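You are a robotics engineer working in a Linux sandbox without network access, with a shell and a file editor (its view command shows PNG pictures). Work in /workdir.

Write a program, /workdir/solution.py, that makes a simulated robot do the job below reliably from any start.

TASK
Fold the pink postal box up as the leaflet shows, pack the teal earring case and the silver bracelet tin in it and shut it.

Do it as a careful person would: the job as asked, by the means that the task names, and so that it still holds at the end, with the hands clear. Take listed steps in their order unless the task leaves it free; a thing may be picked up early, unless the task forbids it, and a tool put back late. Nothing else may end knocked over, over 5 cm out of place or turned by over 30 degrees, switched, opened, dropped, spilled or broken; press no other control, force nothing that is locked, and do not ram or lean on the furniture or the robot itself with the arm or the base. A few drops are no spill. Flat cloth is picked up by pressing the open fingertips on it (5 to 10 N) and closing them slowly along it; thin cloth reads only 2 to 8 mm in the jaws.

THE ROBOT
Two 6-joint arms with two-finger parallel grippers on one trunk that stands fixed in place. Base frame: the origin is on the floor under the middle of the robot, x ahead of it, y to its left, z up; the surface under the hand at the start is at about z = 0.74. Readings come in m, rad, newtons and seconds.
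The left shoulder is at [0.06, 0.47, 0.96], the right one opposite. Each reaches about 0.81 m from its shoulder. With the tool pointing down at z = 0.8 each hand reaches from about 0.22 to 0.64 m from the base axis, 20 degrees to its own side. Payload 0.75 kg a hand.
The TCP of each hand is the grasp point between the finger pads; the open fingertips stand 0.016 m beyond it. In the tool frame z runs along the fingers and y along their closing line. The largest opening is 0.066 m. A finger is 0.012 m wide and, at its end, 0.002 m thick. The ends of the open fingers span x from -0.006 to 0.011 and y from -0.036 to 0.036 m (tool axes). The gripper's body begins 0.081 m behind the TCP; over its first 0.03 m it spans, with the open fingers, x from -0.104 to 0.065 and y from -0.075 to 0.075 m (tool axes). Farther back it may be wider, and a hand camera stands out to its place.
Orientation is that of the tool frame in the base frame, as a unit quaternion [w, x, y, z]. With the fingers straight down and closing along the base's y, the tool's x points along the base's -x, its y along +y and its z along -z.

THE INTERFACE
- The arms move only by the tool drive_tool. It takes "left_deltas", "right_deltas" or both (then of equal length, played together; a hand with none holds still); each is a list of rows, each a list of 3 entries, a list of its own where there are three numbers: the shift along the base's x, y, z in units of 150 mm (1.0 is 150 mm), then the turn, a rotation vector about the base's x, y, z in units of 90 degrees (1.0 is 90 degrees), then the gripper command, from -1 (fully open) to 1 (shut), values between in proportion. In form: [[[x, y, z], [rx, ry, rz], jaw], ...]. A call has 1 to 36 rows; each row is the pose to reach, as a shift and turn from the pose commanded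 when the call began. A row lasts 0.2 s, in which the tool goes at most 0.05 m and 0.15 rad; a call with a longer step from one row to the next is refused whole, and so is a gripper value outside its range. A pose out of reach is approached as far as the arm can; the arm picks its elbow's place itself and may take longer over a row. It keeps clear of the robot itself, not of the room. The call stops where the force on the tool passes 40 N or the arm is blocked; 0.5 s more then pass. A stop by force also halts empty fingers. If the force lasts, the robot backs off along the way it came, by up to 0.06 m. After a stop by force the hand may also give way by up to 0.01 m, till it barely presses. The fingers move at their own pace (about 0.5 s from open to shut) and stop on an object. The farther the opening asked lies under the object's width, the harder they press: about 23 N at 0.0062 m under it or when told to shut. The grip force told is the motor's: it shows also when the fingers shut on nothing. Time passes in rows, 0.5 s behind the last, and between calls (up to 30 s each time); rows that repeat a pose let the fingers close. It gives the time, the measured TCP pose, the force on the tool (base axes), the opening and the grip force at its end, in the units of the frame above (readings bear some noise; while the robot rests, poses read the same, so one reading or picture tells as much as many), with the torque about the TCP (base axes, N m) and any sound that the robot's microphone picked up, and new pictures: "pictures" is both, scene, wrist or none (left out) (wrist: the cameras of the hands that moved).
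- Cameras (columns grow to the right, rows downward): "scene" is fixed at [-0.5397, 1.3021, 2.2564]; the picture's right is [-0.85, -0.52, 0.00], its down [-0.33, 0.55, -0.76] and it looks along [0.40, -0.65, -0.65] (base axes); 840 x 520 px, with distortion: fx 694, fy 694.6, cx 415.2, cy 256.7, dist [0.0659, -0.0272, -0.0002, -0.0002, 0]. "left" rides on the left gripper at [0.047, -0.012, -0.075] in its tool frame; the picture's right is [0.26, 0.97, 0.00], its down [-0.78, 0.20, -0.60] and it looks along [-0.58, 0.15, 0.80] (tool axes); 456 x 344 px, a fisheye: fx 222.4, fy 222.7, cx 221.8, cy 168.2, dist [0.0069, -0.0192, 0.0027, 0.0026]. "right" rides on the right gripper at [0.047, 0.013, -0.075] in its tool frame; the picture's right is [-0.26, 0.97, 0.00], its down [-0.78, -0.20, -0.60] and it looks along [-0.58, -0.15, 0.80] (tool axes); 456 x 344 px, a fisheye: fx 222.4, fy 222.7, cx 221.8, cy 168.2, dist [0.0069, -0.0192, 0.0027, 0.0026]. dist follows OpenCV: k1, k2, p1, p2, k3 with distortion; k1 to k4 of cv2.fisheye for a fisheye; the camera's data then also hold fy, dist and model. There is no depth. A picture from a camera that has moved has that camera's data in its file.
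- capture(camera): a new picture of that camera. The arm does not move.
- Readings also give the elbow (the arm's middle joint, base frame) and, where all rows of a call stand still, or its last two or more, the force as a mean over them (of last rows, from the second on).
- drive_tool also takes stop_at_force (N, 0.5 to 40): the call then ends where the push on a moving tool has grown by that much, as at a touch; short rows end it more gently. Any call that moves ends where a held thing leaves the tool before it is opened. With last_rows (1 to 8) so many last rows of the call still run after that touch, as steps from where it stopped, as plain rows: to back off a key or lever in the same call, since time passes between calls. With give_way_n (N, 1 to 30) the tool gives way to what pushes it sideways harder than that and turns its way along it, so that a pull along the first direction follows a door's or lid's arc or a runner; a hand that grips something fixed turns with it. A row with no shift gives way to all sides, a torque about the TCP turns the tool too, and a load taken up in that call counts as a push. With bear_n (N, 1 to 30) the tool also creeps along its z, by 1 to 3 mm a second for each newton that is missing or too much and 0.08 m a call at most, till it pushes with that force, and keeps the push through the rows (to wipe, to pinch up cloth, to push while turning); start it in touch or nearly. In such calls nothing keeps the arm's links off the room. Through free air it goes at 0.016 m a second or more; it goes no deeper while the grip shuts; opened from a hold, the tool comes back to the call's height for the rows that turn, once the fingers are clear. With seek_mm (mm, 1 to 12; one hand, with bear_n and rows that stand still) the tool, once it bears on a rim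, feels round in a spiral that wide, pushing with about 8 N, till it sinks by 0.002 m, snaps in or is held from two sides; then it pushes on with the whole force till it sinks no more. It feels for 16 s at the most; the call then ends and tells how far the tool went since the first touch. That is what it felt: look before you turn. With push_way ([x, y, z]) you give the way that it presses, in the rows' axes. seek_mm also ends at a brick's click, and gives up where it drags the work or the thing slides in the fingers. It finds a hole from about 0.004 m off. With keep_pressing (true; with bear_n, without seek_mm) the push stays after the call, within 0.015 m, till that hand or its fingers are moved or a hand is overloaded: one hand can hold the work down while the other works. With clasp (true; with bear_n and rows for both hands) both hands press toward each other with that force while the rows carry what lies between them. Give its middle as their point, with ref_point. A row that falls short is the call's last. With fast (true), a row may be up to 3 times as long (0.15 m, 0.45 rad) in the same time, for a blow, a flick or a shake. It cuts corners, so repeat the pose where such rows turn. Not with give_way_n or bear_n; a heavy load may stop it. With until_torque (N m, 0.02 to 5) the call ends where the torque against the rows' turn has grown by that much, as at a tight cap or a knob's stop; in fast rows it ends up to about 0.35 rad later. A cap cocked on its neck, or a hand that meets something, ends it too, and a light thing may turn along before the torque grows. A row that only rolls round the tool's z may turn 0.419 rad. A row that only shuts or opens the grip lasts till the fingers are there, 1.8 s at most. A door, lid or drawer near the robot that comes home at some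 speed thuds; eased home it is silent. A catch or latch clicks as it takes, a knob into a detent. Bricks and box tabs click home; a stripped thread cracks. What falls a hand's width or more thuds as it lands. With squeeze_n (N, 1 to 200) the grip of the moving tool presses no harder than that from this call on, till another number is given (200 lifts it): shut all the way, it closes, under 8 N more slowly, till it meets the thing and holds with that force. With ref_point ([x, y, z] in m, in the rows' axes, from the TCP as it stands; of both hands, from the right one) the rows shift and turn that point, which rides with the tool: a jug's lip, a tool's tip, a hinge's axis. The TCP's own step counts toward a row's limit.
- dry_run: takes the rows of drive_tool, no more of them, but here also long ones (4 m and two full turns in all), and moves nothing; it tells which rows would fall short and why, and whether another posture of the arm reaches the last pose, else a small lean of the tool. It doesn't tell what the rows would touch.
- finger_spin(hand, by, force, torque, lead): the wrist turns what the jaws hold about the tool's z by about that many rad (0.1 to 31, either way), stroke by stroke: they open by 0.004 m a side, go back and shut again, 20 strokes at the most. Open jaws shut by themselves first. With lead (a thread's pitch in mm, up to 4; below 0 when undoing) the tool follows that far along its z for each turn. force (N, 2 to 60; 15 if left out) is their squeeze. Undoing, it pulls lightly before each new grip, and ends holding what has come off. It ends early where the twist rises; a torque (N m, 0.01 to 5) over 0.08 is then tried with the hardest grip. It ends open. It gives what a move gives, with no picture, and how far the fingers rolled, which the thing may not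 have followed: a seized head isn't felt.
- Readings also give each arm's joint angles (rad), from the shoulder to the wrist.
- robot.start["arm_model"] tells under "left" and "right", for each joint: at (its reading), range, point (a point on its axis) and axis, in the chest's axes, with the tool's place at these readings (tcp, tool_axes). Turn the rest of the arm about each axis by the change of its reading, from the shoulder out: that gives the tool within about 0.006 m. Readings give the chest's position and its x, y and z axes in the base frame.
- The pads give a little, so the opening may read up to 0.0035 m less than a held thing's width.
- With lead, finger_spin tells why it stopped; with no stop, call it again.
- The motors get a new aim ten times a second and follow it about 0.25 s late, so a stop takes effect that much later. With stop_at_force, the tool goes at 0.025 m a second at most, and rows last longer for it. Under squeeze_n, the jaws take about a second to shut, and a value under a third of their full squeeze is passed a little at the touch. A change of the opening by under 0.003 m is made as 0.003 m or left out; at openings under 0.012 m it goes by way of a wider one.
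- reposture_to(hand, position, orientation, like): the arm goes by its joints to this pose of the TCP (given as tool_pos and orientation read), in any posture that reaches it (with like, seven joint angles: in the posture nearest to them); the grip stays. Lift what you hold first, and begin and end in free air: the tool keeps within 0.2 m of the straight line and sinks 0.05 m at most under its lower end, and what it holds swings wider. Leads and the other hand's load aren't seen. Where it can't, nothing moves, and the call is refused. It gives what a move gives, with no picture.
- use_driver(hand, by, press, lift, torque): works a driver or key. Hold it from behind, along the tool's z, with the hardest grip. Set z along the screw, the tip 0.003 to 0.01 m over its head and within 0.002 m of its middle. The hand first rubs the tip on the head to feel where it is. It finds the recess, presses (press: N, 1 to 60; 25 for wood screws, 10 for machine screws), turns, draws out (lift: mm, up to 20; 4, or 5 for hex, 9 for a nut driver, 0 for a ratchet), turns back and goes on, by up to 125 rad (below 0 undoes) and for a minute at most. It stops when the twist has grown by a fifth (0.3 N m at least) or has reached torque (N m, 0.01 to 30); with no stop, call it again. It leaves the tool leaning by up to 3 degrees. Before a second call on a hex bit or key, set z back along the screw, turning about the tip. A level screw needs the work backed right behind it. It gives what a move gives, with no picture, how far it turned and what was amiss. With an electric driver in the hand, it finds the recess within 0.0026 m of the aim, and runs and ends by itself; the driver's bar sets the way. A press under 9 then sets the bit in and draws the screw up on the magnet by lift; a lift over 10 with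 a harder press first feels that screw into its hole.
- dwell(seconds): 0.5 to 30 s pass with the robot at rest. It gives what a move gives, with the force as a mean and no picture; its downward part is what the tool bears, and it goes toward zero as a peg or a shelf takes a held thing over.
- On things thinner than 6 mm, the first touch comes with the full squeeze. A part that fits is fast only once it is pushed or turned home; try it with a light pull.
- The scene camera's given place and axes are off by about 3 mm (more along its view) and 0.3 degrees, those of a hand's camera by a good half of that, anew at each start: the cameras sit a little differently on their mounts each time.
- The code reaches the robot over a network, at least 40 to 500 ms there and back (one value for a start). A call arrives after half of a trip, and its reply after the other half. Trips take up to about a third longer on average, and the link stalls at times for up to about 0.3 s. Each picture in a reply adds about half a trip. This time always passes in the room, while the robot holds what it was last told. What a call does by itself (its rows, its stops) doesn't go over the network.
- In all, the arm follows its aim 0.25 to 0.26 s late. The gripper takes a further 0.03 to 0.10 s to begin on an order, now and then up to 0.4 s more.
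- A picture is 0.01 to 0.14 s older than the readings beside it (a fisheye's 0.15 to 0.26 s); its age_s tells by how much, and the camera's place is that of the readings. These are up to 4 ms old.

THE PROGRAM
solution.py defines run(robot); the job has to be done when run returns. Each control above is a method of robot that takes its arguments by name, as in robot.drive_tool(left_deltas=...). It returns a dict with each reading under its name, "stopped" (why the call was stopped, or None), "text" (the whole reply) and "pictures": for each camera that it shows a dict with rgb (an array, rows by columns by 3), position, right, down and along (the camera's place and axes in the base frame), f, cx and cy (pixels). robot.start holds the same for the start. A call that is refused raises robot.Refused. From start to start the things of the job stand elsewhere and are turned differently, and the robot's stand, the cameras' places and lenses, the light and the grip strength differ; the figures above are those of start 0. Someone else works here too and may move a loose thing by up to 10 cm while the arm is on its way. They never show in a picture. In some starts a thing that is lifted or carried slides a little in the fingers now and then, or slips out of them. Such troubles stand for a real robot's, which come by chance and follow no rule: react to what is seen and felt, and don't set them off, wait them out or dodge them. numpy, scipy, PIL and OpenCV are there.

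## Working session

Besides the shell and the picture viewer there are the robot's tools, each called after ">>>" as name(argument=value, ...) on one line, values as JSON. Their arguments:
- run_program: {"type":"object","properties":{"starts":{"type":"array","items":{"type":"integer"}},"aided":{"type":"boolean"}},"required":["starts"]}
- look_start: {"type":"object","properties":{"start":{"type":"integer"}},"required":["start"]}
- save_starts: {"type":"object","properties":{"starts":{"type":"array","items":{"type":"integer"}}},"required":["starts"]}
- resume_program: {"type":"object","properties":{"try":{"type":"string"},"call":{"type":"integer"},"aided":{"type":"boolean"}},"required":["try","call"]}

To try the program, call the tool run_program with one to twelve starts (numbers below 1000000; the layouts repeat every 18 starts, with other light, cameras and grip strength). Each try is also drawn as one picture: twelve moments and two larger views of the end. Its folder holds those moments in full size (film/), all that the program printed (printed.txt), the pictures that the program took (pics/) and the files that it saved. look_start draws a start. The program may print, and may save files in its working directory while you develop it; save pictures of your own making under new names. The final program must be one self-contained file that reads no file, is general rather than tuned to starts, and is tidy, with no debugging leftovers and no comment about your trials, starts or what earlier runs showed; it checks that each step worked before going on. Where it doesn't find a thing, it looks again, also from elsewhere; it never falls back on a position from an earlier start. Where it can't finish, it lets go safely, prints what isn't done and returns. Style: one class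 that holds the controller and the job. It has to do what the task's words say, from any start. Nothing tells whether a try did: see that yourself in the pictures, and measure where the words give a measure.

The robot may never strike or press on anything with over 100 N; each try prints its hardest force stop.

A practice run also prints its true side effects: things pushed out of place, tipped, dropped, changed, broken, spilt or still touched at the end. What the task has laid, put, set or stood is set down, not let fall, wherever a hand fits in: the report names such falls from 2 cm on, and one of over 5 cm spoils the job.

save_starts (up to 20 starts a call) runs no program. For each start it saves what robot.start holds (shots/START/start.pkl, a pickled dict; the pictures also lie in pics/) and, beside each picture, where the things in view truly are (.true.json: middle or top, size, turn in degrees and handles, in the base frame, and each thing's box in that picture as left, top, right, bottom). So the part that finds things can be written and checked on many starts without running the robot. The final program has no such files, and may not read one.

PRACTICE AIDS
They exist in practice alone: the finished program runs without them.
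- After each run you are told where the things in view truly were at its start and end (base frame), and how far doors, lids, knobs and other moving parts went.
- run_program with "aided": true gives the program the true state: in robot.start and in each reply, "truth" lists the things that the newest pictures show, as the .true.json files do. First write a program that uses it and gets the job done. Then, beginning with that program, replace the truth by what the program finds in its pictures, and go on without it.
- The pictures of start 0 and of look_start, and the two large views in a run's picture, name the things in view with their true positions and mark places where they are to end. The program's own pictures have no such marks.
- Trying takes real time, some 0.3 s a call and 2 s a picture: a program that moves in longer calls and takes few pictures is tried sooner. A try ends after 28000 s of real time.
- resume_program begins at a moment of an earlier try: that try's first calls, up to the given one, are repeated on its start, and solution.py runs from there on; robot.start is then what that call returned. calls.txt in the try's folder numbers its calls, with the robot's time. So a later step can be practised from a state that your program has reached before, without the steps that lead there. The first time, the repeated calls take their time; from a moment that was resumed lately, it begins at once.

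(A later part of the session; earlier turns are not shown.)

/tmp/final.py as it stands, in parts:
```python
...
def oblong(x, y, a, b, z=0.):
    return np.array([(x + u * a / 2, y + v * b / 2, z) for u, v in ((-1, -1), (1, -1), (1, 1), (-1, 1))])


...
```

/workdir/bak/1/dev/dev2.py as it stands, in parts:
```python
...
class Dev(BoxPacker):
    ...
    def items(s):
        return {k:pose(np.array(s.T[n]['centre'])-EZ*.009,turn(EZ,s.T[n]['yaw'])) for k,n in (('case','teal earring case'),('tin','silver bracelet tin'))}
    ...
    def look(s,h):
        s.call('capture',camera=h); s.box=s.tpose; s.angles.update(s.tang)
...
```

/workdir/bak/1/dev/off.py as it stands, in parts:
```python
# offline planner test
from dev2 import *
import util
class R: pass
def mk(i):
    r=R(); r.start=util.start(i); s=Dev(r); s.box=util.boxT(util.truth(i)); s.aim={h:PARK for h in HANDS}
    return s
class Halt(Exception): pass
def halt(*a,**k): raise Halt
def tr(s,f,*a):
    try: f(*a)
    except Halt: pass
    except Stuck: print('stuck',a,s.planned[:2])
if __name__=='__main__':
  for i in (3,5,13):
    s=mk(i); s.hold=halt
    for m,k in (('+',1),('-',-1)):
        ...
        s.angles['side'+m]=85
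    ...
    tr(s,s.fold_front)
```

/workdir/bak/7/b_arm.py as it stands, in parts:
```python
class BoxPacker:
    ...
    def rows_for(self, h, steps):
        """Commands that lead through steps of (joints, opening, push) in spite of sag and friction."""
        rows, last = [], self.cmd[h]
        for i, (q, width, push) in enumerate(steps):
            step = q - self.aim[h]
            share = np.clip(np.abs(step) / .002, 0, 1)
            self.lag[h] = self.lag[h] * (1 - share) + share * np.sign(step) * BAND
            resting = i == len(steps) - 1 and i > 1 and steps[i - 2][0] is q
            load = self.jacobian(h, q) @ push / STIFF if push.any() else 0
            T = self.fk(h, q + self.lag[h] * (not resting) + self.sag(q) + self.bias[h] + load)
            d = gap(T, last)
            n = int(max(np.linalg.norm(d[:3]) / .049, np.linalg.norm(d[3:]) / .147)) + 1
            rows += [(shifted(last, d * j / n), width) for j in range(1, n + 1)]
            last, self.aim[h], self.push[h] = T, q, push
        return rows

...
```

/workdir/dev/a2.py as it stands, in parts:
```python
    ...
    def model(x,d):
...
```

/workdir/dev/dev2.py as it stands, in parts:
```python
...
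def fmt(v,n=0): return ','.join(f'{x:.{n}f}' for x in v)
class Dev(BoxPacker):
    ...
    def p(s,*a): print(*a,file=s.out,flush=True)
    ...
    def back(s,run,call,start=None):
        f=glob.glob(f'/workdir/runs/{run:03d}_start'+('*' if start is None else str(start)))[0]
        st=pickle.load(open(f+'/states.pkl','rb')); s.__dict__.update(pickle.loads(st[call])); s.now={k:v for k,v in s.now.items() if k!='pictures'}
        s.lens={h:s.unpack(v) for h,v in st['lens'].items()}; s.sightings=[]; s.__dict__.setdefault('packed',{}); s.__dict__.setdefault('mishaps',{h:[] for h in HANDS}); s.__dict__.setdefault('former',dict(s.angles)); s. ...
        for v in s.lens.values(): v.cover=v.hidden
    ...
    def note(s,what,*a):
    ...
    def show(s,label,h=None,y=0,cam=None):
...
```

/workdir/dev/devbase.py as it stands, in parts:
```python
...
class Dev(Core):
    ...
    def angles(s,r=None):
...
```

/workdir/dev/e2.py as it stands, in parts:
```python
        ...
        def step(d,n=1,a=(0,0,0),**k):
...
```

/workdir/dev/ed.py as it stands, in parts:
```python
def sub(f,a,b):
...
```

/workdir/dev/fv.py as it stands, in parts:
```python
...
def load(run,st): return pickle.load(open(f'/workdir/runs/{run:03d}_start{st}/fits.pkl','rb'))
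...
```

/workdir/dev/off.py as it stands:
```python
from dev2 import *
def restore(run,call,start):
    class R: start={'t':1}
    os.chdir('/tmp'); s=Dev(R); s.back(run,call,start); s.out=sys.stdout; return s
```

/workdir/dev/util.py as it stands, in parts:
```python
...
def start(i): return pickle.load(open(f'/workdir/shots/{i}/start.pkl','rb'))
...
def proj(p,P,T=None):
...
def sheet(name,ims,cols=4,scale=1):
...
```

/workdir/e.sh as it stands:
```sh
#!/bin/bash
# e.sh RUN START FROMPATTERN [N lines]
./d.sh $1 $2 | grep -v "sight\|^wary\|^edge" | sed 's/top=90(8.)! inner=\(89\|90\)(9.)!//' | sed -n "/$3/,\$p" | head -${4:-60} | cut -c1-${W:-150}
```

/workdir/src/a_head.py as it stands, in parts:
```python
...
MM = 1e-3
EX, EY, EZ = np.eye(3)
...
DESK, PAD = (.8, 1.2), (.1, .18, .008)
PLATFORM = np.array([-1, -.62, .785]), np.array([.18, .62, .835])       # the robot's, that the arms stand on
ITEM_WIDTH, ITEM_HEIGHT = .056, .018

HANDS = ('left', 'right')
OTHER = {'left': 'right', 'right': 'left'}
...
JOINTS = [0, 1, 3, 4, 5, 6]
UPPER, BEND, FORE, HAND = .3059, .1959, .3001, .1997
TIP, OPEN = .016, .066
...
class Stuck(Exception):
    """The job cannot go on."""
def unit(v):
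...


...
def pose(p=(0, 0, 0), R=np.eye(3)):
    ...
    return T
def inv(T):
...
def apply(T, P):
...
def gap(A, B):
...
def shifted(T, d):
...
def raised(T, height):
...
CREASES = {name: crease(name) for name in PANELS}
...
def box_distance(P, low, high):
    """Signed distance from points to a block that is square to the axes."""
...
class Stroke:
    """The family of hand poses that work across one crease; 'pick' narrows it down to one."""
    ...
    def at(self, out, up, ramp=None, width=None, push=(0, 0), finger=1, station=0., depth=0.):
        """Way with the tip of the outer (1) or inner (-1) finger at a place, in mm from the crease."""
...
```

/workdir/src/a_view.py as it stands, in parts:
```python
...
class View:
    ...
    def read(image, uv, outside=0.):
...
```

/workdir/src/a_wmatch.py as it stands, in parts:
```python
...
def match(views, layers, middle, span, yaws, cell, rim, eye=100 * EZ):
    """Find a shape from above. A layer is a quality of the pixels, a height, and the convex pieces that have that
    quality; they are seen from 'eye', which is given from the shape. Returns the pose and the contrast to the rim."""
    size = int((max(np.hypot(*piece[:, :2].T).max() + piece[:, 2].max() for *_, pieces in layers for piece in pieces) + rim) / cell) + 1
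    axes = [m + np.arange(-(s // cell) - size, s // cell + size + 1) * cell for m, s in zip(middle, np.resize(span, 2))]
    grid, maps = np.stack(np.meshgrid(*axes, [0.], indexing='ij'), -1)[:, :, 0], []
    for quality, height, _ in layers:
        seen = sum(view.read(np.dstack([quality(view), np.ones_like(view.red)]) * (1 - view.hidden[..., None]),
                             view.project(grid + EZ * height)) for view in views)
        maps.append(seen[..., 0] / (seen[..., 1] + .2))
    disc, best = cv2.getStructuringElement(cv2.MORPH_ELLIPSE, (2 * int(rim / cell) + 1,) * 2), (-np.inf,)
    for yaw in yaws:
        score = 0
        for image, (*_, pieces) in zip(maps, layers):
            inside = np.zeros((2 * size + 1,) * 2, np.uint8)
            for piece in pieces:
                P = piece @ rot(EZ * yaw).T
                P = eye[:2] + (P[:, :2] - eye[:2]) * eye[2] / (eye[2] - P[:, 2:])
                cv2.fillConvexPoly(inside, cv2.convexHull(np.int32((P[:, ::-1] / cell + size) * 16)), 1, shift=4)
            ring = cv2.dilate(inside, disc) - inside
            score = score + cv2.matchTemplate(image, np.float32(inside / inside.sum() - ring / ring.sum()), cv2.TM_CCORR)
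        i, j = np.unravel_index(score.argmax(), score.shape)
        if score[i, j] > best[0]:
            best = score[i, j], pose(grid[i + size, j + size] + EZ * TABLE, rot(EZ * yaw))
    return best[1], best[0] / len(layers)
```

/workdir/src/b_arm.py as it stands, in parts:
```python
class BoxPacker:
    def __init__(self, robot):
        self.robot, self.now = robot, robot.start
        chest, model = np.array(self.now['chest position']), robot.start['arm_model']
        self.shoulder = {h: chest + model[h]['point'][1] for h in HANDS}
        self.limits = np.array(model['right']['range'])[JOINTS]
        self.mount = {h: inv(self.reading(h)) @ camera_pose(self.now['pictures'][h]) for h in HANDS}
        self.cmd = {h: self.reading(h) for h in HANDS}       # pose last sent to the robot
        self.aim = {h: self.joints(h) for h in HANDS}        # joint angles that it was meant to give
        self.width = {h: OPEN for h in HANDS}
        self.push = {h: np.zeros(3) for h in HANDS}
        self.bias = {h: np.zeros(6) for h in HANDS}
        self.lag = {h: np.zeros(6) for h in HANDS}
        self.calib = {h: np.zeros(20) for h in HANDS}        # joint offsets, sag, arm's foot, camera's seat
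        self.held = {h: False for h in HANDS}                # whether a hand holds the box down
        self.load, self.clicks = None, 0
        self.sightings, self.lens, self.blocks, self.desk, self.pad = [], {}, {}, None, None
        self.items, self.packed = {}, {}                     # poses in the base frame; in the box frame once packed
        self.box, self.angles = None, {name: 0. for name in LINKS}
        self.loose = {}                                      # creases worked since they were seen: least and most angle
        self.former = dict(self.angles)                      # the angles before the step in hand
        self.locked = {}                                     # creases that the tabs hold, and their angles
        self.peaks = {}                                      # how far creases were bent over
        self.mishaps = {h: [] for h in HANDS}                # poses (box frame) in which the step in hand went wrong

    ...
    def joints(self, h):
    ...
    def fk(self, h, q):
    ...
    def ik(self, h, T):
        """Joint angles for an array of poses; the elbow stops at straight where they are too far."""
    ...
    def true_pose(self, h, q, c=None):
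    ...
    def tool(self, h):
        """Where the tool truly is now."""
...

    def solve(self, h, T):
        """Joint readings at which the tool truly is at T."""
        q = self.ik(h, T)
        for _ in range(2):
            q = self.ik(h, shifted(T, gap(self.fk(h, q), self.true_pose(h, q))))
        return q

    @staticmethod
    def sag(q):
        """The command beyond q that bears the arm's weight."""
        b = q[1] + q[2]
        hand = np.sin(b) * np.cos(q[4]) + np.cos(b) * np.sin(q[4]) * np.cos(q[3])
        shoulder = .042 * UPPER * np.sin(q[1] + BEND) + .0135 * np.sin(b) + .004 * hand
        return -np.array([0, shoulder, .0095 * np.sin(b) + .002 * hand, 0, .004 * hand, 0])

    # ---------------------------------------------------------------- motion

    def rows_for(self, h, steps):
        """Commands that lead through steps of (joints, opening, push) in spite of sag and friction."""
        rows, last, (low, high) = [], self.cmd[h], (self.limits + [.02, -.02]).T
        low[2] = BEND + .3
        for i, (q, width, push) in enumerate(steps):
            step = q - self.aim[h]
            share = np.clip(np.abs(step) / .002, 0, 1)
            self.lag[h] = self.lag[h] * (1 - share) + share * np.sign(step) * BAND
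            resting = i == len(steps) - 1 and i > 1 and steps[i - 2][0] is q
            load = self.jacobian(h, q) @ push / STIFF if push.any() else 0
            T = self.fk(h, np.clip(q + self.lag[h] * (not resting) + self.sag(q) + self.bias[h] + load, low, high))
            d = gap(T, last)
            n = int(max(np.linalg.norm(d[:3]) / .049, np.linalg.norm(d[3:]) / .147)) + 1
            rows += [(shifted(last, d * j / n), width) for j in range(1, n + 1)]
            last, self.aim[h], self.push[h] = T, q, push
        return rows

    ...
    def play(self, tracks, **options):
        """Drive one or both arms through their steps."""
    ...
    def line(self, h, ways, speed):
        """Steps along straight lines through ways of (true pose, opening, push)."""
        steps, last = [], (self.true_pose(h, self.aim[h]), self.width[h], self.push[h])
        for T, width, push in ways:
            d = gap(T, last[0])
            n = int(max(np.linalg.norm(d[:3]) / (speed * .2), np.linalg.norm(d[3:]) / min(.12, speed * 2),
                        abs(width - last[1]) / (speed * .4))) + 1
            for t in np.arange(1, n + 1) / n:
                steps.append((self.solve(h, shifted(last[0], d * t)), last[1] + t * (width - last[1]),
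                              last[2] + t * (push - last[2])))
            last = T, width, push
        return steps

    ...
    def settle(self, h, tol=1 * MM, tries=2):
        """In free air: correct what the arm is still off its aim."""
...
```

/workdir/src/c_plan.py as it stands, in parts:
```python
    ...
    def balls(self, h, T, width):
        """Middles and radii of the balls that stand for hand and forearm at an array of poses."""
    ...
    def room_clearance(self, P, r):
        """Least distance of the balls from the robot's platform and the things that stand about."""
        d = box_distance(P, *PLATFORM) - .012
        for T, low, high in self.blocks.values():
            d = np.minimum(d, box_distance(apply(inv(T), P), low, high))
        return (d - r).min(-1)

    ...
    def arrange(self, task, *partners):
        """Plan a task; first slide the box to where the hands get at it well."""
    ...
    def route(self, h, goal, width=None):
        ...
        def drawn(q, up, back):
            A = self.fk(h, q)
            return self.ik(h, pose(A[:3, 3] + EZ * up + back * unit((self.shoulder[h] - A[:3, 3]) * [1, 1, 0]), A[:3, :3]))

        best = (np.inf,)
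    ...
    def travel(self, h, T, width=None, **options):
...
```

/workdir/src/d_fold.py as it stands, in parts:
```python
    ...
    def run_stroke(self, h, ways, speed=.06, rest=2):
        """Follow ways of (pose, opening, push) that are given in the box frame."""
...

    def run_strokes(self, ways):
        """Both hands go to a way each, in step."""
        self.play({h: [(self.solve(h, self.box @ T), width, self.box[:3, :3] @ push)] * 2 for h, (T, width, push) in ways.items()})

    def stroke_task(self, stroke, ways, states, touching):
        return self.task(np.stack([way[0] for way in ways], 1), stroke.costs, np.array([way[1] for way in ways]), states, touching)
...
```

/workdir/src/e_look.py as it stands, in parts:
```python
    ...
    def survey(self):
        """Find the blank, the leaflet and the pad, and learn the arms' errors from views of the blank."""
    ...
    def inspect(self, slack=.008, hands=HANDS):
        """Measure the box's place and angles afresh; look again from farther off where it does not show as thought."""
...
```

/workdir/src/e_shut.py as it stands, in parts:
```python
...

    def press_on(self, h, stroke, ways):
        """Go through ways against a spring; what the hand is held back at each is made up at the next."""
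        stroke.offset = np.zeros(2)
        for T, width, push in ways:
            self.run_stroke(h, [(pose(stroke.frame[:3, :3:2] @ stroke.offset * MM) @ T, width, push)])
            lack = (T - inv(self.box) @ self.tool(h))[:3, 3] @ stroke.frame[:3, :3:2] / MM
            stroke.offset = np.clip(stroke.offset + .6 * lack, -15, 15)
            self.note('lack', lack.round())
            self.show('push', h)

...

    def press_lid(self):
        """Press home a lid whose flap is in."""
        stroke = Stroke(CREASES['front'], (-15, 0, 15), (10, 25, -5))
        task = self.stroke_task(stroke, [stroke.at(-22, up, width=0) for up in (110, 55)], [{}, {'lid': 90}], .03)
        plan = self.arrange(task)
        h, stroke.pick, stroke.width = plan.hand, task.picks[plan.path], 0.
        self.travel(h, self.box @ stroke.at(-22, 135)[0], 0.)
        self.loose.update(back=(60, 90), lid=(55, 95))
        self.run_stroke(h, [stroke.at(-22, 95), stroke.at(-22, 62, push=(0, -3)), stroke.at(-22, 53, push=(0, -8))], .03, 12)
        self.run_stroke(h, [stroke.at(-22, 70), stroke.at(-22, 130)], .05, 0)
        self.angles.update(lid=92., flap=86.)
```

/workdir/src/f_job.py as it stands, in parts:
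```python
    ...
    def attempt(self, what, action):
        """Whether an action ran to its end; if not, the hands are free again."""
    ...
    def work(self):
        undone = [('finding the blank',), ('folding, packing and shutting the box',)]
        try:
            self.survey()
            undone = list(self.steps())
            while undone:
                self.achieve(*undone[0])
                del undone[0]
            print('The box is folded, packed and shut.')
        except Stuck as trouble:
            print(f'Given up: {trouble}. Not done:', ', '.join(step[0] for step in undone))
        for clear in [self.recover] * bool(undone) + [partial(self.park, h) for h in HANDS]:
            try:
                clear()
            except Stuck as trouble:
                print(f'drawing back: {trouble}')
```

View /workdir/pics/viz.png

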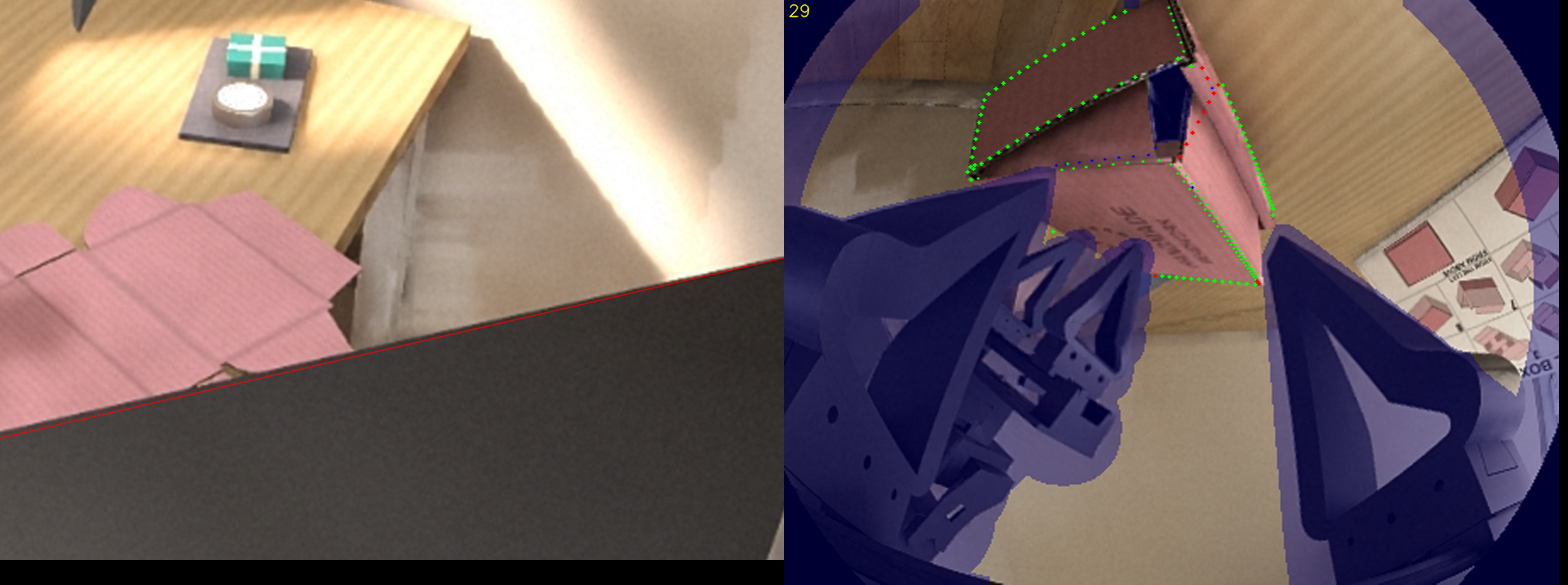

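```bash
cd /workdir/dev; cat > q.py <<'EOF'
from off import *
import util
ims=[]
for k in (0,2):
    st=util.start(k); p=st['pictures']['scene']; im=cv2.resize(p['rgb'],None,fx=3,fy=3,interpolation=cv2.INTER_CUBIC)
    def line(P,c): cv2.polylines(im,[np.int32((util.proj(p,P)+.5)*3)],True,c,1,cv2.LINE_AA)
    for y in (.47,-.47):
        for z in (.835,.96): line(CIRCLE*.07+(.06,y,z),(0,255,0))
    line(oblong(.06,0,.24,1.24,.835),(255,0,0))
    uv=np.int32(util.proj(p,np.array([.1,.3,.95]))*3); ims+=[im[max(uv[1]-300,0):uv[1]+300,max(uv[0]-380,0):uv[0]+380]]
util.sheet('viz',ims,cols=2)
EOF
python3 q.py
```

```text
(no output)
```

View /workdir/pics/viz.png

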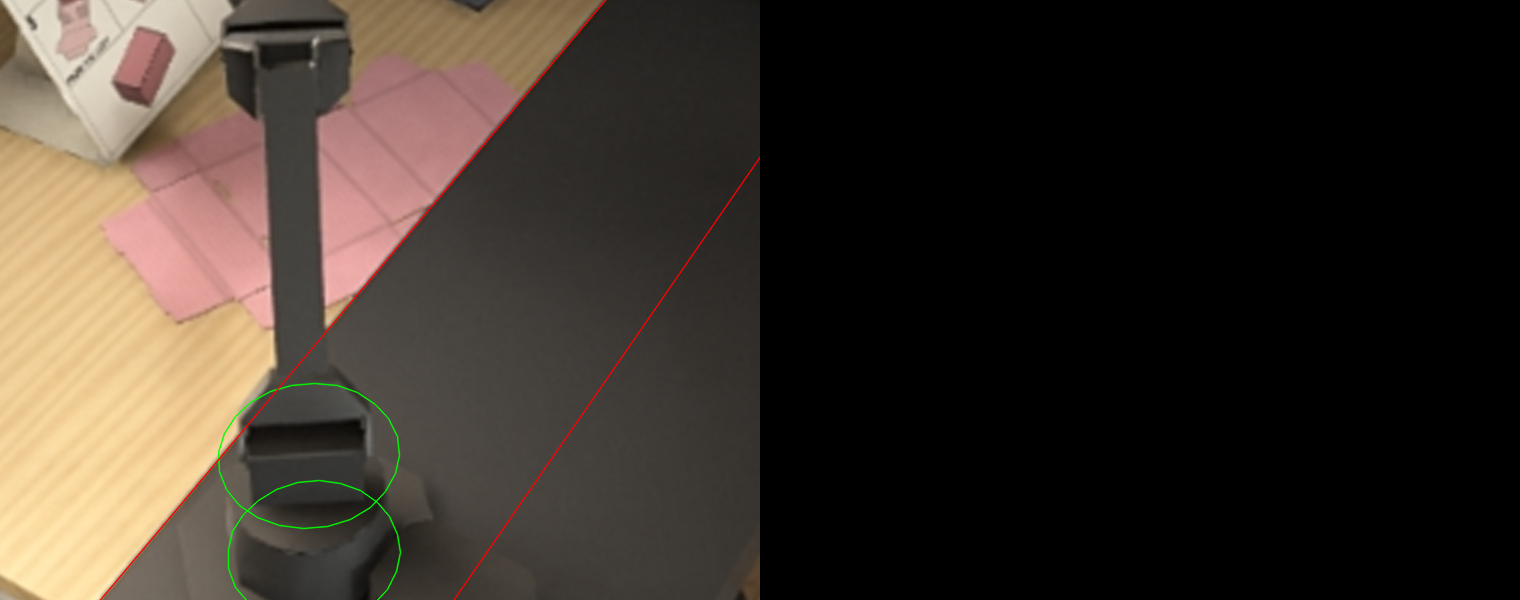

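```bash
cd /workdir; grep -n "run_strokes" src/*.py | cut -c1-80; cat > /tmp/x.py <<'EOF'
from ed import sub
sub('b_arm.py',"""        self.limits = np.array(model['right']['range'])[JOINTS]
""","""        self.limits = np.array(model['right']['range'])[JOINTS]
        self.bounds = np.maximum(self.limits[:, 0] + .02, [-9, -9, BEND + .3, -9, .15, -9]), self.limits[:, 1] - .02
""")
sub('b_arm.py',"""        rows, last, (low, high) = [], self.cmd[h], (self.limits + [.02, -.02]).T
        low[2] = BEND + .3
""","""        rows, last = [], self.cmd[h]
""")
sub('b_arm.py',"+ load, low, high))","+ load, *self.bounds))")
sub('b_arm.py',"""    @staticmethod
    def sag(q):""","""    def nearest(self, h, T, start):
        \"\"\"The posture for T that follows on another. Near a joint's end or a straight wrist, the orientation gives.\"\"\"
        def errors(q):
            return np.r_[gap(self.true_pose(h, q) @ pose(EZ * TIP), T @ pose(EZ * TIP)) / np.repeat([.001, .03], 3), 3 * (q - start)]

        q, (low, high) = self.solve(h, T), self.bounds + np.array([[.06], [-.06]])
        if (np.abs(q - start) < 1.5).all() and (np.clip(q, low, high) == q).all():
            return q
        return least_squares(errors, np.clip(start, low + .01, high - .01), bounds=(low, high), max_nfev=20).x

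    @staticmethod
    def sag(q):""")
sub('b_arm.py',"""        steps, last = [], (self.true_pose(h, self.aim[h]), self.width[h], self.push[h])
""","""        steps, q, last = [], self.aim[h], (self.true_pose(h, self.aim[h]), self.width[h], self.push[h])
""")
sub('b_arm.py',"""                steps.append((self.solve(h, shifted(last[0], d * t)), last[1] + t * (width - last[1]),
                              last[2] + t * (push - last[2])))
""","""                q = self.nearest(h, shifted(last[0], d * t), q)
                steps.append((q, last[1] + t * (width - last[1]), last[2] + t * (push - last[2])))
""")
sub('c_plan.py',"""            A = self.fk(h, q)
            return self.ik(h, pose(A[:3, 3] + EZ * up + back * unit((self.shoulder[h] - A[:3, 3]) * [1, 1, 0]), A[:3, :3]))
""","""            A = self.true_pose(h, q)
            return self.nearest(h, pose(EZ * up + back * unit((self.shoulder[h] - A[:3, 3]) * [1, 1, 0])) @ A, q)
""")
sub('c_plan.py',"""        d = box_distance(P, *PLATFORM) - .012
""","""        d = np.minimum(box_distance(P, *PLATFORM), box_distance(np.abs(P) - self.shoulder['left'], *ARM_FOOT)) - .012
""")
sub('c_plan.py',"from the robot's platform and","from the robot's platform, the arms' feet and")
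sub('a_head.py',"       # the robot's, that the arms stand on\n","       # the robot's, that the arms stand on\nARM_FOOT = np.array([-.1, -.1, -.13]), np.array([.1, .1, .04])             # from the shoulder\n")
sub('a_wmatch.py',"eye[2] / (eye[2] - P[:, 2:])","eye[2] / np.maximum(eye[2] - P[:, 2:], .4 * eye[2])")
sub('a_wmatch.py',"inside / inside.sum() - ring / ring.sum()","inside / max(inside.sum(), 1) - ring / max(ring.sum(), 1)")
sub('d_fold.py',"""    def run_strokes(self, ways):
        \"\"\"Both hands go to a way each, in step.\"\"\"
        self.play({h: [(self.solve(h, self.box @ T), width, self.box[:3, :3] @ push)] * 2 for h, (T, width, push) in ways.items()})

""","")
s=open('/workdir/src/e_shut.py').read()
a=s.index("    def press_on("); b=s.index("    def press_lid(")
s=s[:a]+'''    def press_on(self, ways, speed=.06):
        """Each hand goes to its way against a spring, and beyond it by nearly as much as it is held back now."""
        tracks = {}
        for h, (T, width, push) in ways.items():
            held = np.clip(.85 * (self.true_pose(h, self.aim[h]) - self.tool(h))[:3, 3], -.018, .018)
            steps = self.line(h, [(pose(held) @ self.box @ T, width, self.box[:3, :3] @ push)], speed)
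            tracks[h] = steps + steps[-1:] * 2
        self.play(tracks)
        self.note('lack', *[h[0] + fmt((T - inv(self.box) @ self.tool(h))[:3, 3] / MM) for h, (T, *_) in ways.items()])
        self.show('push', h)

    def shut(self):
        """One hand pushes the lid over and backs the box; the other tucks the flap in and presses the lid home."""
        pusher = Stroke(CREASES['back'], (-15, 0, 15), (0,), range(-30, 31, 10))
        tucker = Stroke(CREASES['front'], (-15, 0, 15), (0, -8, 8))
        on_lid, on_flap, tucker.width = partial(self.touch, pusher, 'lid'), partial(self.touch, tucker, 'flap'), 0.

        def cup(lid):
            """One finger on the lid and the other behind the upright back wall."""
            span = (50 * np.cos(np.radians(lid)) + 10, 50 * np.sin(np.radians(lid)) + 1.5)
            return on_lid(50, np.degrees(np.arctan2(*span)), np.hypot(*span), 4, back=90, lid=lid)

        back, lid, flap = (self.angles[name] for name in ('back', 'lid', 'flap'))
        states = [{'back': max(b, back), 'lid': min(max(l, lid), 50)} for b, l in ((45, 0), (60, 2), (75, 4), (88, 20))]

        def over():
            under = on_lid(110, 55, 20, back=back - 12)
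            return [(under[0] @ pose(-.06 * EZ), *under[1:]), under, on_lid(92, 55, 20, back=back - 8)] + [
                on_lid(*way, **state) for way, state in zip(((80, 55, 20), (60, 55, 30, 1), (52, 58, 45, 2), (50, 60, 56, 4)), states)]

        half, home = {'back': 90, 'lid': 54}, {'back': 90, 'lid': 70, 'flap': 106}
        push = self.stroke_task(pusher, over() + [cup(54), cup(70)], [{}] * 3 + states + [half, home], .1)
        tuck = self.stroke_task(tucker, [tucker.at(3, 50, 50), on_flap(44, 35, **half, flap=flap - 12), on_flap(36, 35, **home)],
                                [half, half, home, {'back': 90, 'lid': 38}], .03)
        plan = self.arrange(push, tuck._replace(coupling=((pusher.grid[push.picks, :1] + tucker.grid[tuck.picks, 0]) / 10) ** 2))
        h, g = plan.hand, OTHER[plan.hand]
        pusher.pick, tucker.pick = push.picks[plan.path], tuck.picks[plan.others[0]]
        self.note('shut', h, pusher.grid[pusher.pick], tucker.grid[tucker.pick])

        self.travel(g, self.box @ tucker.at(45, 110, 30)[0], OPEN, pictures='wrist')
        self.look(g)
        self.run_stroke(g, [tucker.at(20, 50, 50), tucker.at(4, 50, 50)], .1)
        self.settle(g, 2 * MM)
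        self.push[g] = self.box[:3, 1] / 2
        self.travel(h, self.box @ over()[0][0], .02)
        self.loose.update(back=(60, 90), lid=(20, 65), flap=(40, 60))
        self.run_stroke(h, over()[1:4], rest=0)
        for way in over()[4:] + [cup(a) for a in (29, 38, 46, 54, 54)]:
            self.press_on({g: tucker.at(1.5, 50, 50), h: way})
        self.angles.update(back=89., lid=52.)
        self.run_stroke(g, [tucker.at(20, 50, 50)], .015, 0)
        self.show('free', h)
        self.run_stroke(g, [tucker.at(60, 60, 45), tucker.at(90, 130, 30)], .1, 0)
        for bent in (107, 111, 115):
            self.inspect(.006, [g])
            if self.angles['back'] < 80 or self.angles['lid'] < 33:
                raise Stuck('the lid does not come over')
            if self.angles['lid'] < 61:
                self.travel(g, self.box @ raised(on_flap(44, 35)[0], .04), 0.)
                self.run_stroke(g, [on_flap(44, 35, flap=self.angles['flap'] - 12)])
                self.settle(g)
                for r, force, a in ((44, 1, 62), (42, 2, 85), (38, 3, bent)):
                    self.press_on({g: on_flap(r, 35, 0, force, flap=a)}, .04)
            else:
                self.travel(g, self.box @ tucker.at(40, 90, 35)[0], 0.)
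                self.run_stroke(g, [tucker.at(10, 72, 35), on_flap(36, 35, 0, 3, flap=bent)], .04)
            self.loose.update(back=(85, 90), lid=(62, 78), flap=(55, 105))
            for lid in [a for a in (46, 52, 57, 62, 68, 73) if a > self.angles['lid']]:
                self.press_on({h: cup(lid), g: on_flap(min(38, 168 - 2 * lid), 35, 0, 3, lid=lid, flap=bent)})
            self.angles.update(lid=72., flap=100.)
            self.run_stroke(g, [tucker.at(30, 85, 35), tucker.at(70, 130, 30)], .08, 0)
            self.inspect(.006, [g])
            if self.angles['flap'] > 75 and self.bent('back', 'lid') > 153:
                break
            self.loose.update(back=(85, 90), lid=(40, 65), flap=(55, 75))
            self.press_on({h: cup(52)}, .04)
        else:
            raise Stuck('the flap does not go in')
        self.loose.update(back=(85, 90), lid=(55, 95), flap=(40, 100))
        self.travel(g, self.box @ tucker.at(-22, 135, 30)[0], 0.)
        self.run_stroke(g, [tucker.at(-22, 95, 30)], rest=0)
        self.run_stroke(g, [tucker.at(-22, 62, 30, push=(0, -3)), tucker.at(-22, 53, 30, push=(0, -6))], .03, 12)
        self.angles.update(lid=92., flap=86.)
        self.show('down', g)
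        self.run_stroke(h, [on_lid(55, 40, 60, back=70, lid=60), on_lid(100, 40, 60, back=55, lid=55)], .08, 0)
        self.run_stroke(g, [tucker.at(-22, 70, 30), tucker.at(-10, 130, 30)], .05, 0)

'''+s[b:]
open('/workdir/src/e_shut.py','w').write(s)
sub('b_arm.py',"self.box, self.angles = None,","self.box, self.angles = pose(),")
sub('f_job.py',"""            self.survey()
""","""            if not any(self.attempt('finding the blank', self.survey) for _ in range(3)):
                raise Stuck('the blank is not found')
""")
sub('/workdir/dev/dev2.py',"s.__dict__.setdefault('packed',{});","s.__dict__.setdefault('packed',{}); s.bounds=np.maximum(s.limits[:, 0] + .02, [-9, -9, BEND + .3, -9, .15, -9]), s.limits[:, 1] - .02;")
EOF
PYTHONPATH=dev python3 /tmp/x.py; ./e.sh 87 31 "== raising a side" 42 | grep -v "^reached"; ./e.sh 87 23 "== raising a side" 30 | grep -v "^reached"; grep -h "^desk" runs/087_*/detail.txt; grep "== shut" runs/087_*/detail.txt runs/085_start21/detail.txt
```

```text
src/d_fold.py:7:    def run_strokes(self, ways):
src/e_shut.py:76:                self.run_strokes({h: cup(lid), g: on_flap(min(3
== raising a side #23 t=101 real=50
plan left 2.2 at 0.32,0.14,229
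  stroke 20,17,0,1 hold 54,20 z -0.3,-0.5,-0.8
  look #24 r sh 0.85 n 39 err 2,0,0,-0.4 
  look #27 l sh 0.89 n 88 err 2,-0,1,-0.0 
  look #35 l sh 0.89 n 107 err 3,-2,0,-0.1 s-=33(33)
  inspect #45  sh 0.93 n 374 err 2,0,0,-0.3 s-=88(88) eF-=-32(-32) eB-=-32(-32)
== raising a side #45 t=153 real=79
plan right 9.1 at 0.31,0.13,230
  stroke 40,17,45,-1 hold -57,-36 z -0.2,-0.1,-1.0
  look #47 l sh 0.78 n 46 err 0,-0,-1,-0.5 
  look #52 r sh 0.64 n 42 err 1,-0,-0,-0.3 
  look #58 r sh 0.83 n 69 err 5,1,1,-0.2 s+=20(13)!
   >> 61 stopped in row 5 (right hand): the force on the tool passed its limit at 40 N (the readings are from after the stop); the commanded pose is n
RECOVER 61 None []
  inspect #72  sh 0.83 n 263 err 2,2,0,-0.2 s+=15(16) eF+=0(-1) eB+=-1(0)
== raising a side #72 t=216 real=116
slide #72 left 0.8 by -0.04,-0.03,0
  look #74 l sh 0.87 n 78 err 2,-1,-0,-0.3 
  inspect #82  sh 0.79 n 289 err 1,0,0,-0.1 
plan right 6.8 at 0.29,0.11,236
  stroke 40,10,45,1 hold -26,-28 z 0.2,-0.1,-1.0
  look #83 l sh 0.78 n 80 err -1,-1,1,0.1 
  look #87 r sh 0.78 n 51 err -1,-1,-0,-0.6 
   >> 90 stopped in row 5 (left hand): the force on the tool passed its limit at 40 N (the readings are from after the stop); the commanded pose is no
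RECOVER 90 None []
  inspect #101  sh 0.92 n 289 err 2,-1,0,-0.5 s+=16(16) eF+=0(-1) eB+=1(0)
== raising a side #101 t=291 real=158
plan right 9.3 at 0.29,0.13,238
  stroke 40,17,45,1 hold -64,-23 z -0.2,-0.1,-1.0
  look #102 l sh 0.97 n 101 err -1,0,0,-0.2 
  look #107 r sh 0.85 n 67 err 1,-3,-0,-0.2 
   >> 110 stopped in row 5 (right hand): the force on the tool passed its limit at 40 N (the readings are from after the stop); the commanded pose is 
RECOVER 110 None []
  inspect #121  sh 0.84 n 226 err 2,1,0,-0.1 s+=16(16) eF+=-2(-1) eB+=-3(0)
== raising a side #121 t=338 real=188
slide #121 left 0.8 by -0.02,-0.03,-12
  look #123 l sh 0.86 n 70 err 2,-1,-0,-0.3 
  inspect #132  sh 0.88 n 332 err 1,0,0,-0.1 eB+=-3(0)
slide #132 left 1.0 by 0.06,-0.00,-72
== raising a side #22 t=107 real=55
slide #22 left 0.0 by -0.00,0.09,0
  look #25 l sh 0.88 n 50 err 4,0,-1,0.3 
  inspect #33  sh 0.78 n 226 err 6,-2,0,0.5 
plan left 1.3 at 0.40,0.10,176
  stroke -20,10,30,-1 hold 48,25 z -0.7,-0.2,-0.7
  look #34 r sh 0.49 n 31 err 7,0,1,0.3 
other #34 0.52 3 [-0.002 -0.003]
  look #38 l sh 0.89 n 107 err 7,-1,-0,0.4 
  look #46 l sh 0.89 n 132 err 6,-0,0,0.4 s-=37(36)
  inspect #58  sh 0.88 n 333 err 6,-1,0,0.1 s-=84(84) eF-=-1(-1) eB-=-1(-1)
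== raising a side #58 t=223 real=118
plan left 1.2 at 0.40,0.10,176
  stroke 0,10,30,-1 hold 55,11 z -0.4,-0.4,-0.8
  look #60 r sh 0.86 n 94 err 7,-1,1,-0.0 
  look #63 l sh 0.76 n 97 err 10,-2,-2,0.8 
  inspect #75  sh 0.89 n 289 err 7,-3,0,0.2 s-=85(85) eF-=-7(-7) eB-=-7(-7)
== raising a side #75 t=296 real=154
plan left 3.4 at 0.39,0.10,177
  stroke -40,3,-45,1 hold -38,-5 z -0.1,-0.6,-0.8
  look #77 r sh 0.93 n 82 err 5,-4,0,-0.0 
  look #81 l sh 0.77 n 55 err 5,-4,-0,0.7 
  look #88 l sh 0.70 n 21 err -1,-6,0,-0.1 s+=-6(36)!
  look #95 l sh 0.76 n 44 err 6,-4,-0,0.5 s+=45(45)
desk #23 [ 0.628 -0.035] -1.0 0.15
desk #22 [ 0.677 -0.07 ] 0.0 0.12
desk #24 [0.607 0.28 ] 44.0 0.12
desk #23 [0.537 0.28 ] 45.0 0.14
runs/087_start20/detail.txt:== shutting the lid #416 t=1198 real=646
runs/087_start23/detail.txt:== shutting the lid #503 t=1508 real=805
runs/087_start29/detail.txt:== shutting the lid #510 t=1512 real=792
runs/087_start31/detail.txt:== shutting the lid #645 t=1732 real=915
runs/087_start31/detail.txt:== shutting the lid #659 t=1767 real=931
runs/087_start31/detail.txt:== shutting the lid #698 t=1869 real=988
runs/087_start31/detail.txt:== shutting the lid #768 t=2050 real=1110
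runs/085_start21/detail.txt:== shutting the lid #480 t=1389 real=791
```

```bash
cd /workdir/dev; ../e.sh 87 23 "look #95" 5;../e.sh 87 31 "slide #132" 9; cat > q.py <<'EOF'
from off import *
for st,ns in ((31,(59,60,61,89,90,109,110)),(23,(98,99,100))):
    s=restore(87,45 if st==31 else 75,st); log,_=pickle.load(open(f'/workdir/runs/087_start{st}/log.pkl','rb'))
    for e in log[1:]:
        if e[3]['n'] in ns:
            s.now=e[2]; d=e[3]; (A,ra),(B,rb)=[s.balls(h,d['tool'][h],s.now[h+'_grip_width']) for h in HANDS]
            D=np.linalg.norm(A[:,None]-B,axis=2)-ra[:,None]-rb; i,j=np.unravel_index(D.argmin(),D.shape)
            print(st,d['n'],'apart %.3f'%D.min(),i,j,*[f"| {h[0]} {fmt(apply(inv(d['box'])@d['tool'][h],EZ*TIP)*1e3)} F{fmt(d['box'][:3,:3].T@s.now[h+'_contact_force'])} room {s.room_clearance(*s.balls(h,d['tool'][h],.066)):.3f} q{fmt(s.joints(h),1)}" for h in HANDS])
EOF
python3 q.py; python3 viz.py 87,31 yz 60 61 90 110 60,0,60,1
```

```text
31 59 apart 0.086 18 6 | l -62,-38,2 F-4,-0,26 room 0.059 q0.9,0.5,1.9,-0.2,0.8,0.7 | r 126,39,13 F4,-0,1 room 0.059 q0.9,0.8,1.5,1.1,0.9,0.6
31 60 apart 0.062 18 4 | l -62,-38,2 F-4,0,24 room 0.059 q0.9,0.5,1.9,-0.2,0.8,0.7 | r 101,40,25 F16,2,0 room 0.076 q0.9,0.9,1.4,1.0,1.0,0.8
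31 61 apart 0.056 18 6 | l -66,-42,2 F-1,-2,5 room 0.059 q0.9,0.5,1.9,-0.2,0.8,0.7 | r 89,42,24 F-11,2,-5 room 0.083 q0.9,1.0,1.2,0.9,1.1,0.9
31 89 apart 0.055 27 16 | l -26,-25,4 F-0,4,20 room 0.018 q0.9,0.5,1.9,0.3,0.7,-2.6 | r 105,33,30 F15,3,0 room 0.048 q0.9,0.8,1.4,0.9,1.1,-2.3
31 90 apart 0.054 27 16 | l -33,-28,4 F-3,-5,5 room 0.020 q0.9,0.5,2.0,0.2,0.7,-2.6 | r 98,34,25 F-10,1,-4 room 0.054 q0.9,0.9,1.3,0.8,1.1,-2.2
31 109 apart 0.061 28 12 | l -66,-21,4 F-1,-2,23 room 0.032 q0.9,0.5,1.9,-0.2,0.8,2.5 | r 103,33,33 F9,1,-2 room 0.056 q0.9,0.9,1.4,1.0,1.0,-2.4
31 110 apart 0.059 28 14 | l -75,-24,5 F-4,-2,4 room 0.035 q0.9,0.5,1.9,-0.2,0.8,2.5 | r 94,36,26 F-11,1,-6 room 0.066 q0.9,0.9,1.3,0.9,1.1,-2.3
23 98 apart 0.033 9 3 | l 17,-35,29 F7,-7,9 room 0.113 q0.5,0.6,2.0,1.4,0.7,0.7 | r -38,-4,6 F-4,-4,24 room 0.153 q0.9,1.1,0.8,0.3,0.7,0.2
23 99 apart 0.033 9 3 | l 16,-35,28 F12,-10,18 room 0.114 q0.5,0.6,2.0,1.4,0.7,0.7 | r -39,-3,6 F-3,-3,24 room 0.153 q0.9,1.1,0.8,0.3,0.7,0.2
23 100 apart 0.032 9 3 | l 15,-33,30 F-1,-1,4 room 0.115 q0.5,0.6,2.0,1.5,0.7,0.7 | r -40,-3,7 F-4,-6,-0 room 0.154 q0.9,1.1,0.9,0.3,0.7,0.2../e.sh: line 3: ./d.sh: No such file or directory
../e.sh: line 3: ./d.sh: No such file or directory
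```

View /workdir/pics/viz.png

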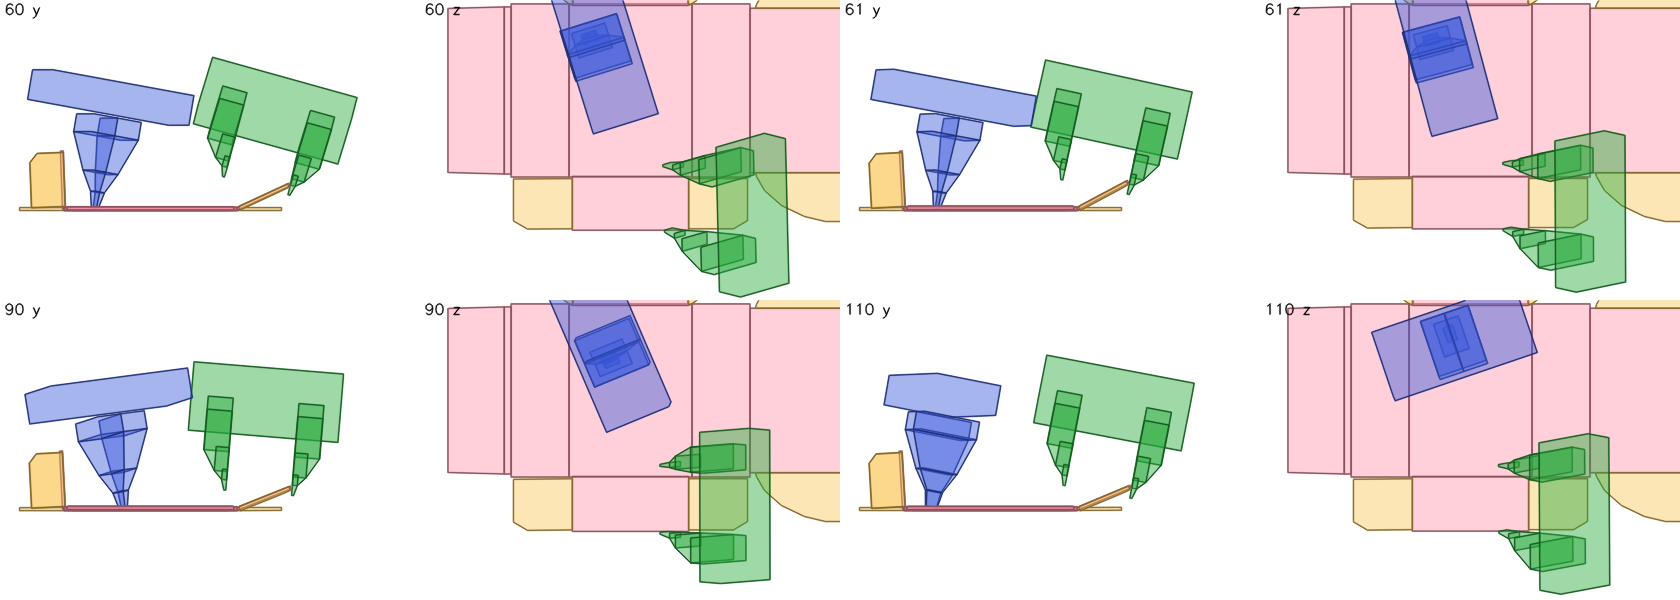

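```bash
cd /workdir; ./e.sh 87 23 "look #95" 12; grep -h "^reached" runs/087_*/detail.txt | awk '{printf "%s/%s ", $3,$4}'; echo; grep -h "look .* \(s[+-]\|w[+-]\|flap\)=" runs/08[57]_*/detail.txt | grep -v "back=" | awk '{printf "%s ", $NF}'; cd dev; python3 viz.py 87,23 yx 98 100 30,-20,60,1
```

```text
  look #95 l sh 0.76 n 44 err 6,-4,-0,0.5 s+=45(45)
reached #98 143 0
reached #99 145 7
   >> 100 stopped in row 3 (left hand): the force on the tool passed its limit at 40 N (the readings are from after the stop); the commanded pose is n
RECOVER 100 None []
  inspect #111  sh 0.84 n 349 err 6,-2,0,0.6 s+=83(85) eF+=-12(-14) eB+=-18(-18)
== raising a side #111 t=389 real=214
plan left 2.5 at 0.40,0.09,177
  stroke 0,3,-15,-1 hold -29,40 z 0.1,-0.7,-0.7
  look #112 r sh 0.88 n 86 err 6,0,-0,0.6 
  look #116 l sh 0.85 n 109 err 6,-2,-1,0.2 
reached #119 147 0
138/0 142/10 143/14 146/0 150/5 153/7 165/0 166/1 168/0 92/0 101/9 105/10 136/0 140/12 142/14 133/0 135/12 137/14 143/0 145/7 147/0 151/4 154/6 161/0 166/4 165/0 167/1 88/0 99/11 102/14 141/0 146/8 154/13 149/0 154/3 162/0 170/3 162/0 166/3 99/0 102/3 103/5 144/0 152/6 147/0 150/4 150/6 151/8 166/0 164/0 168/2 91/0 100/9 104/11 
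s-=32(32) s+=35(35) s-=32(32) s+=35(34) w-=31(32) w+=31(32) flap=27(26) s-=26(25) s+=34(34) s-=3(1) s-=40(40) s+=32(33) s-=33(33) s+=16(11)! w-=38(38) w+=30(29) flap=6(2)! flap=35(34) s-=35(34) s+=29(30) w-=29(29) w+=24(22) flap=20(26)! s-=37(36) s+=-6(36)! s+=45(45) w-=31(33) w+=50(29)! flap=25(30)! s-=6(3) s-=42(42) s+=34(35) w-=4(0) w-=27(32)! w+=3(1) w+=9(6) w+=35(33) flap=31(31) s-=33(33) s+=20(13)! w-=23(24) w+=33(33) flap=10(6)! flap=34(36) 
```

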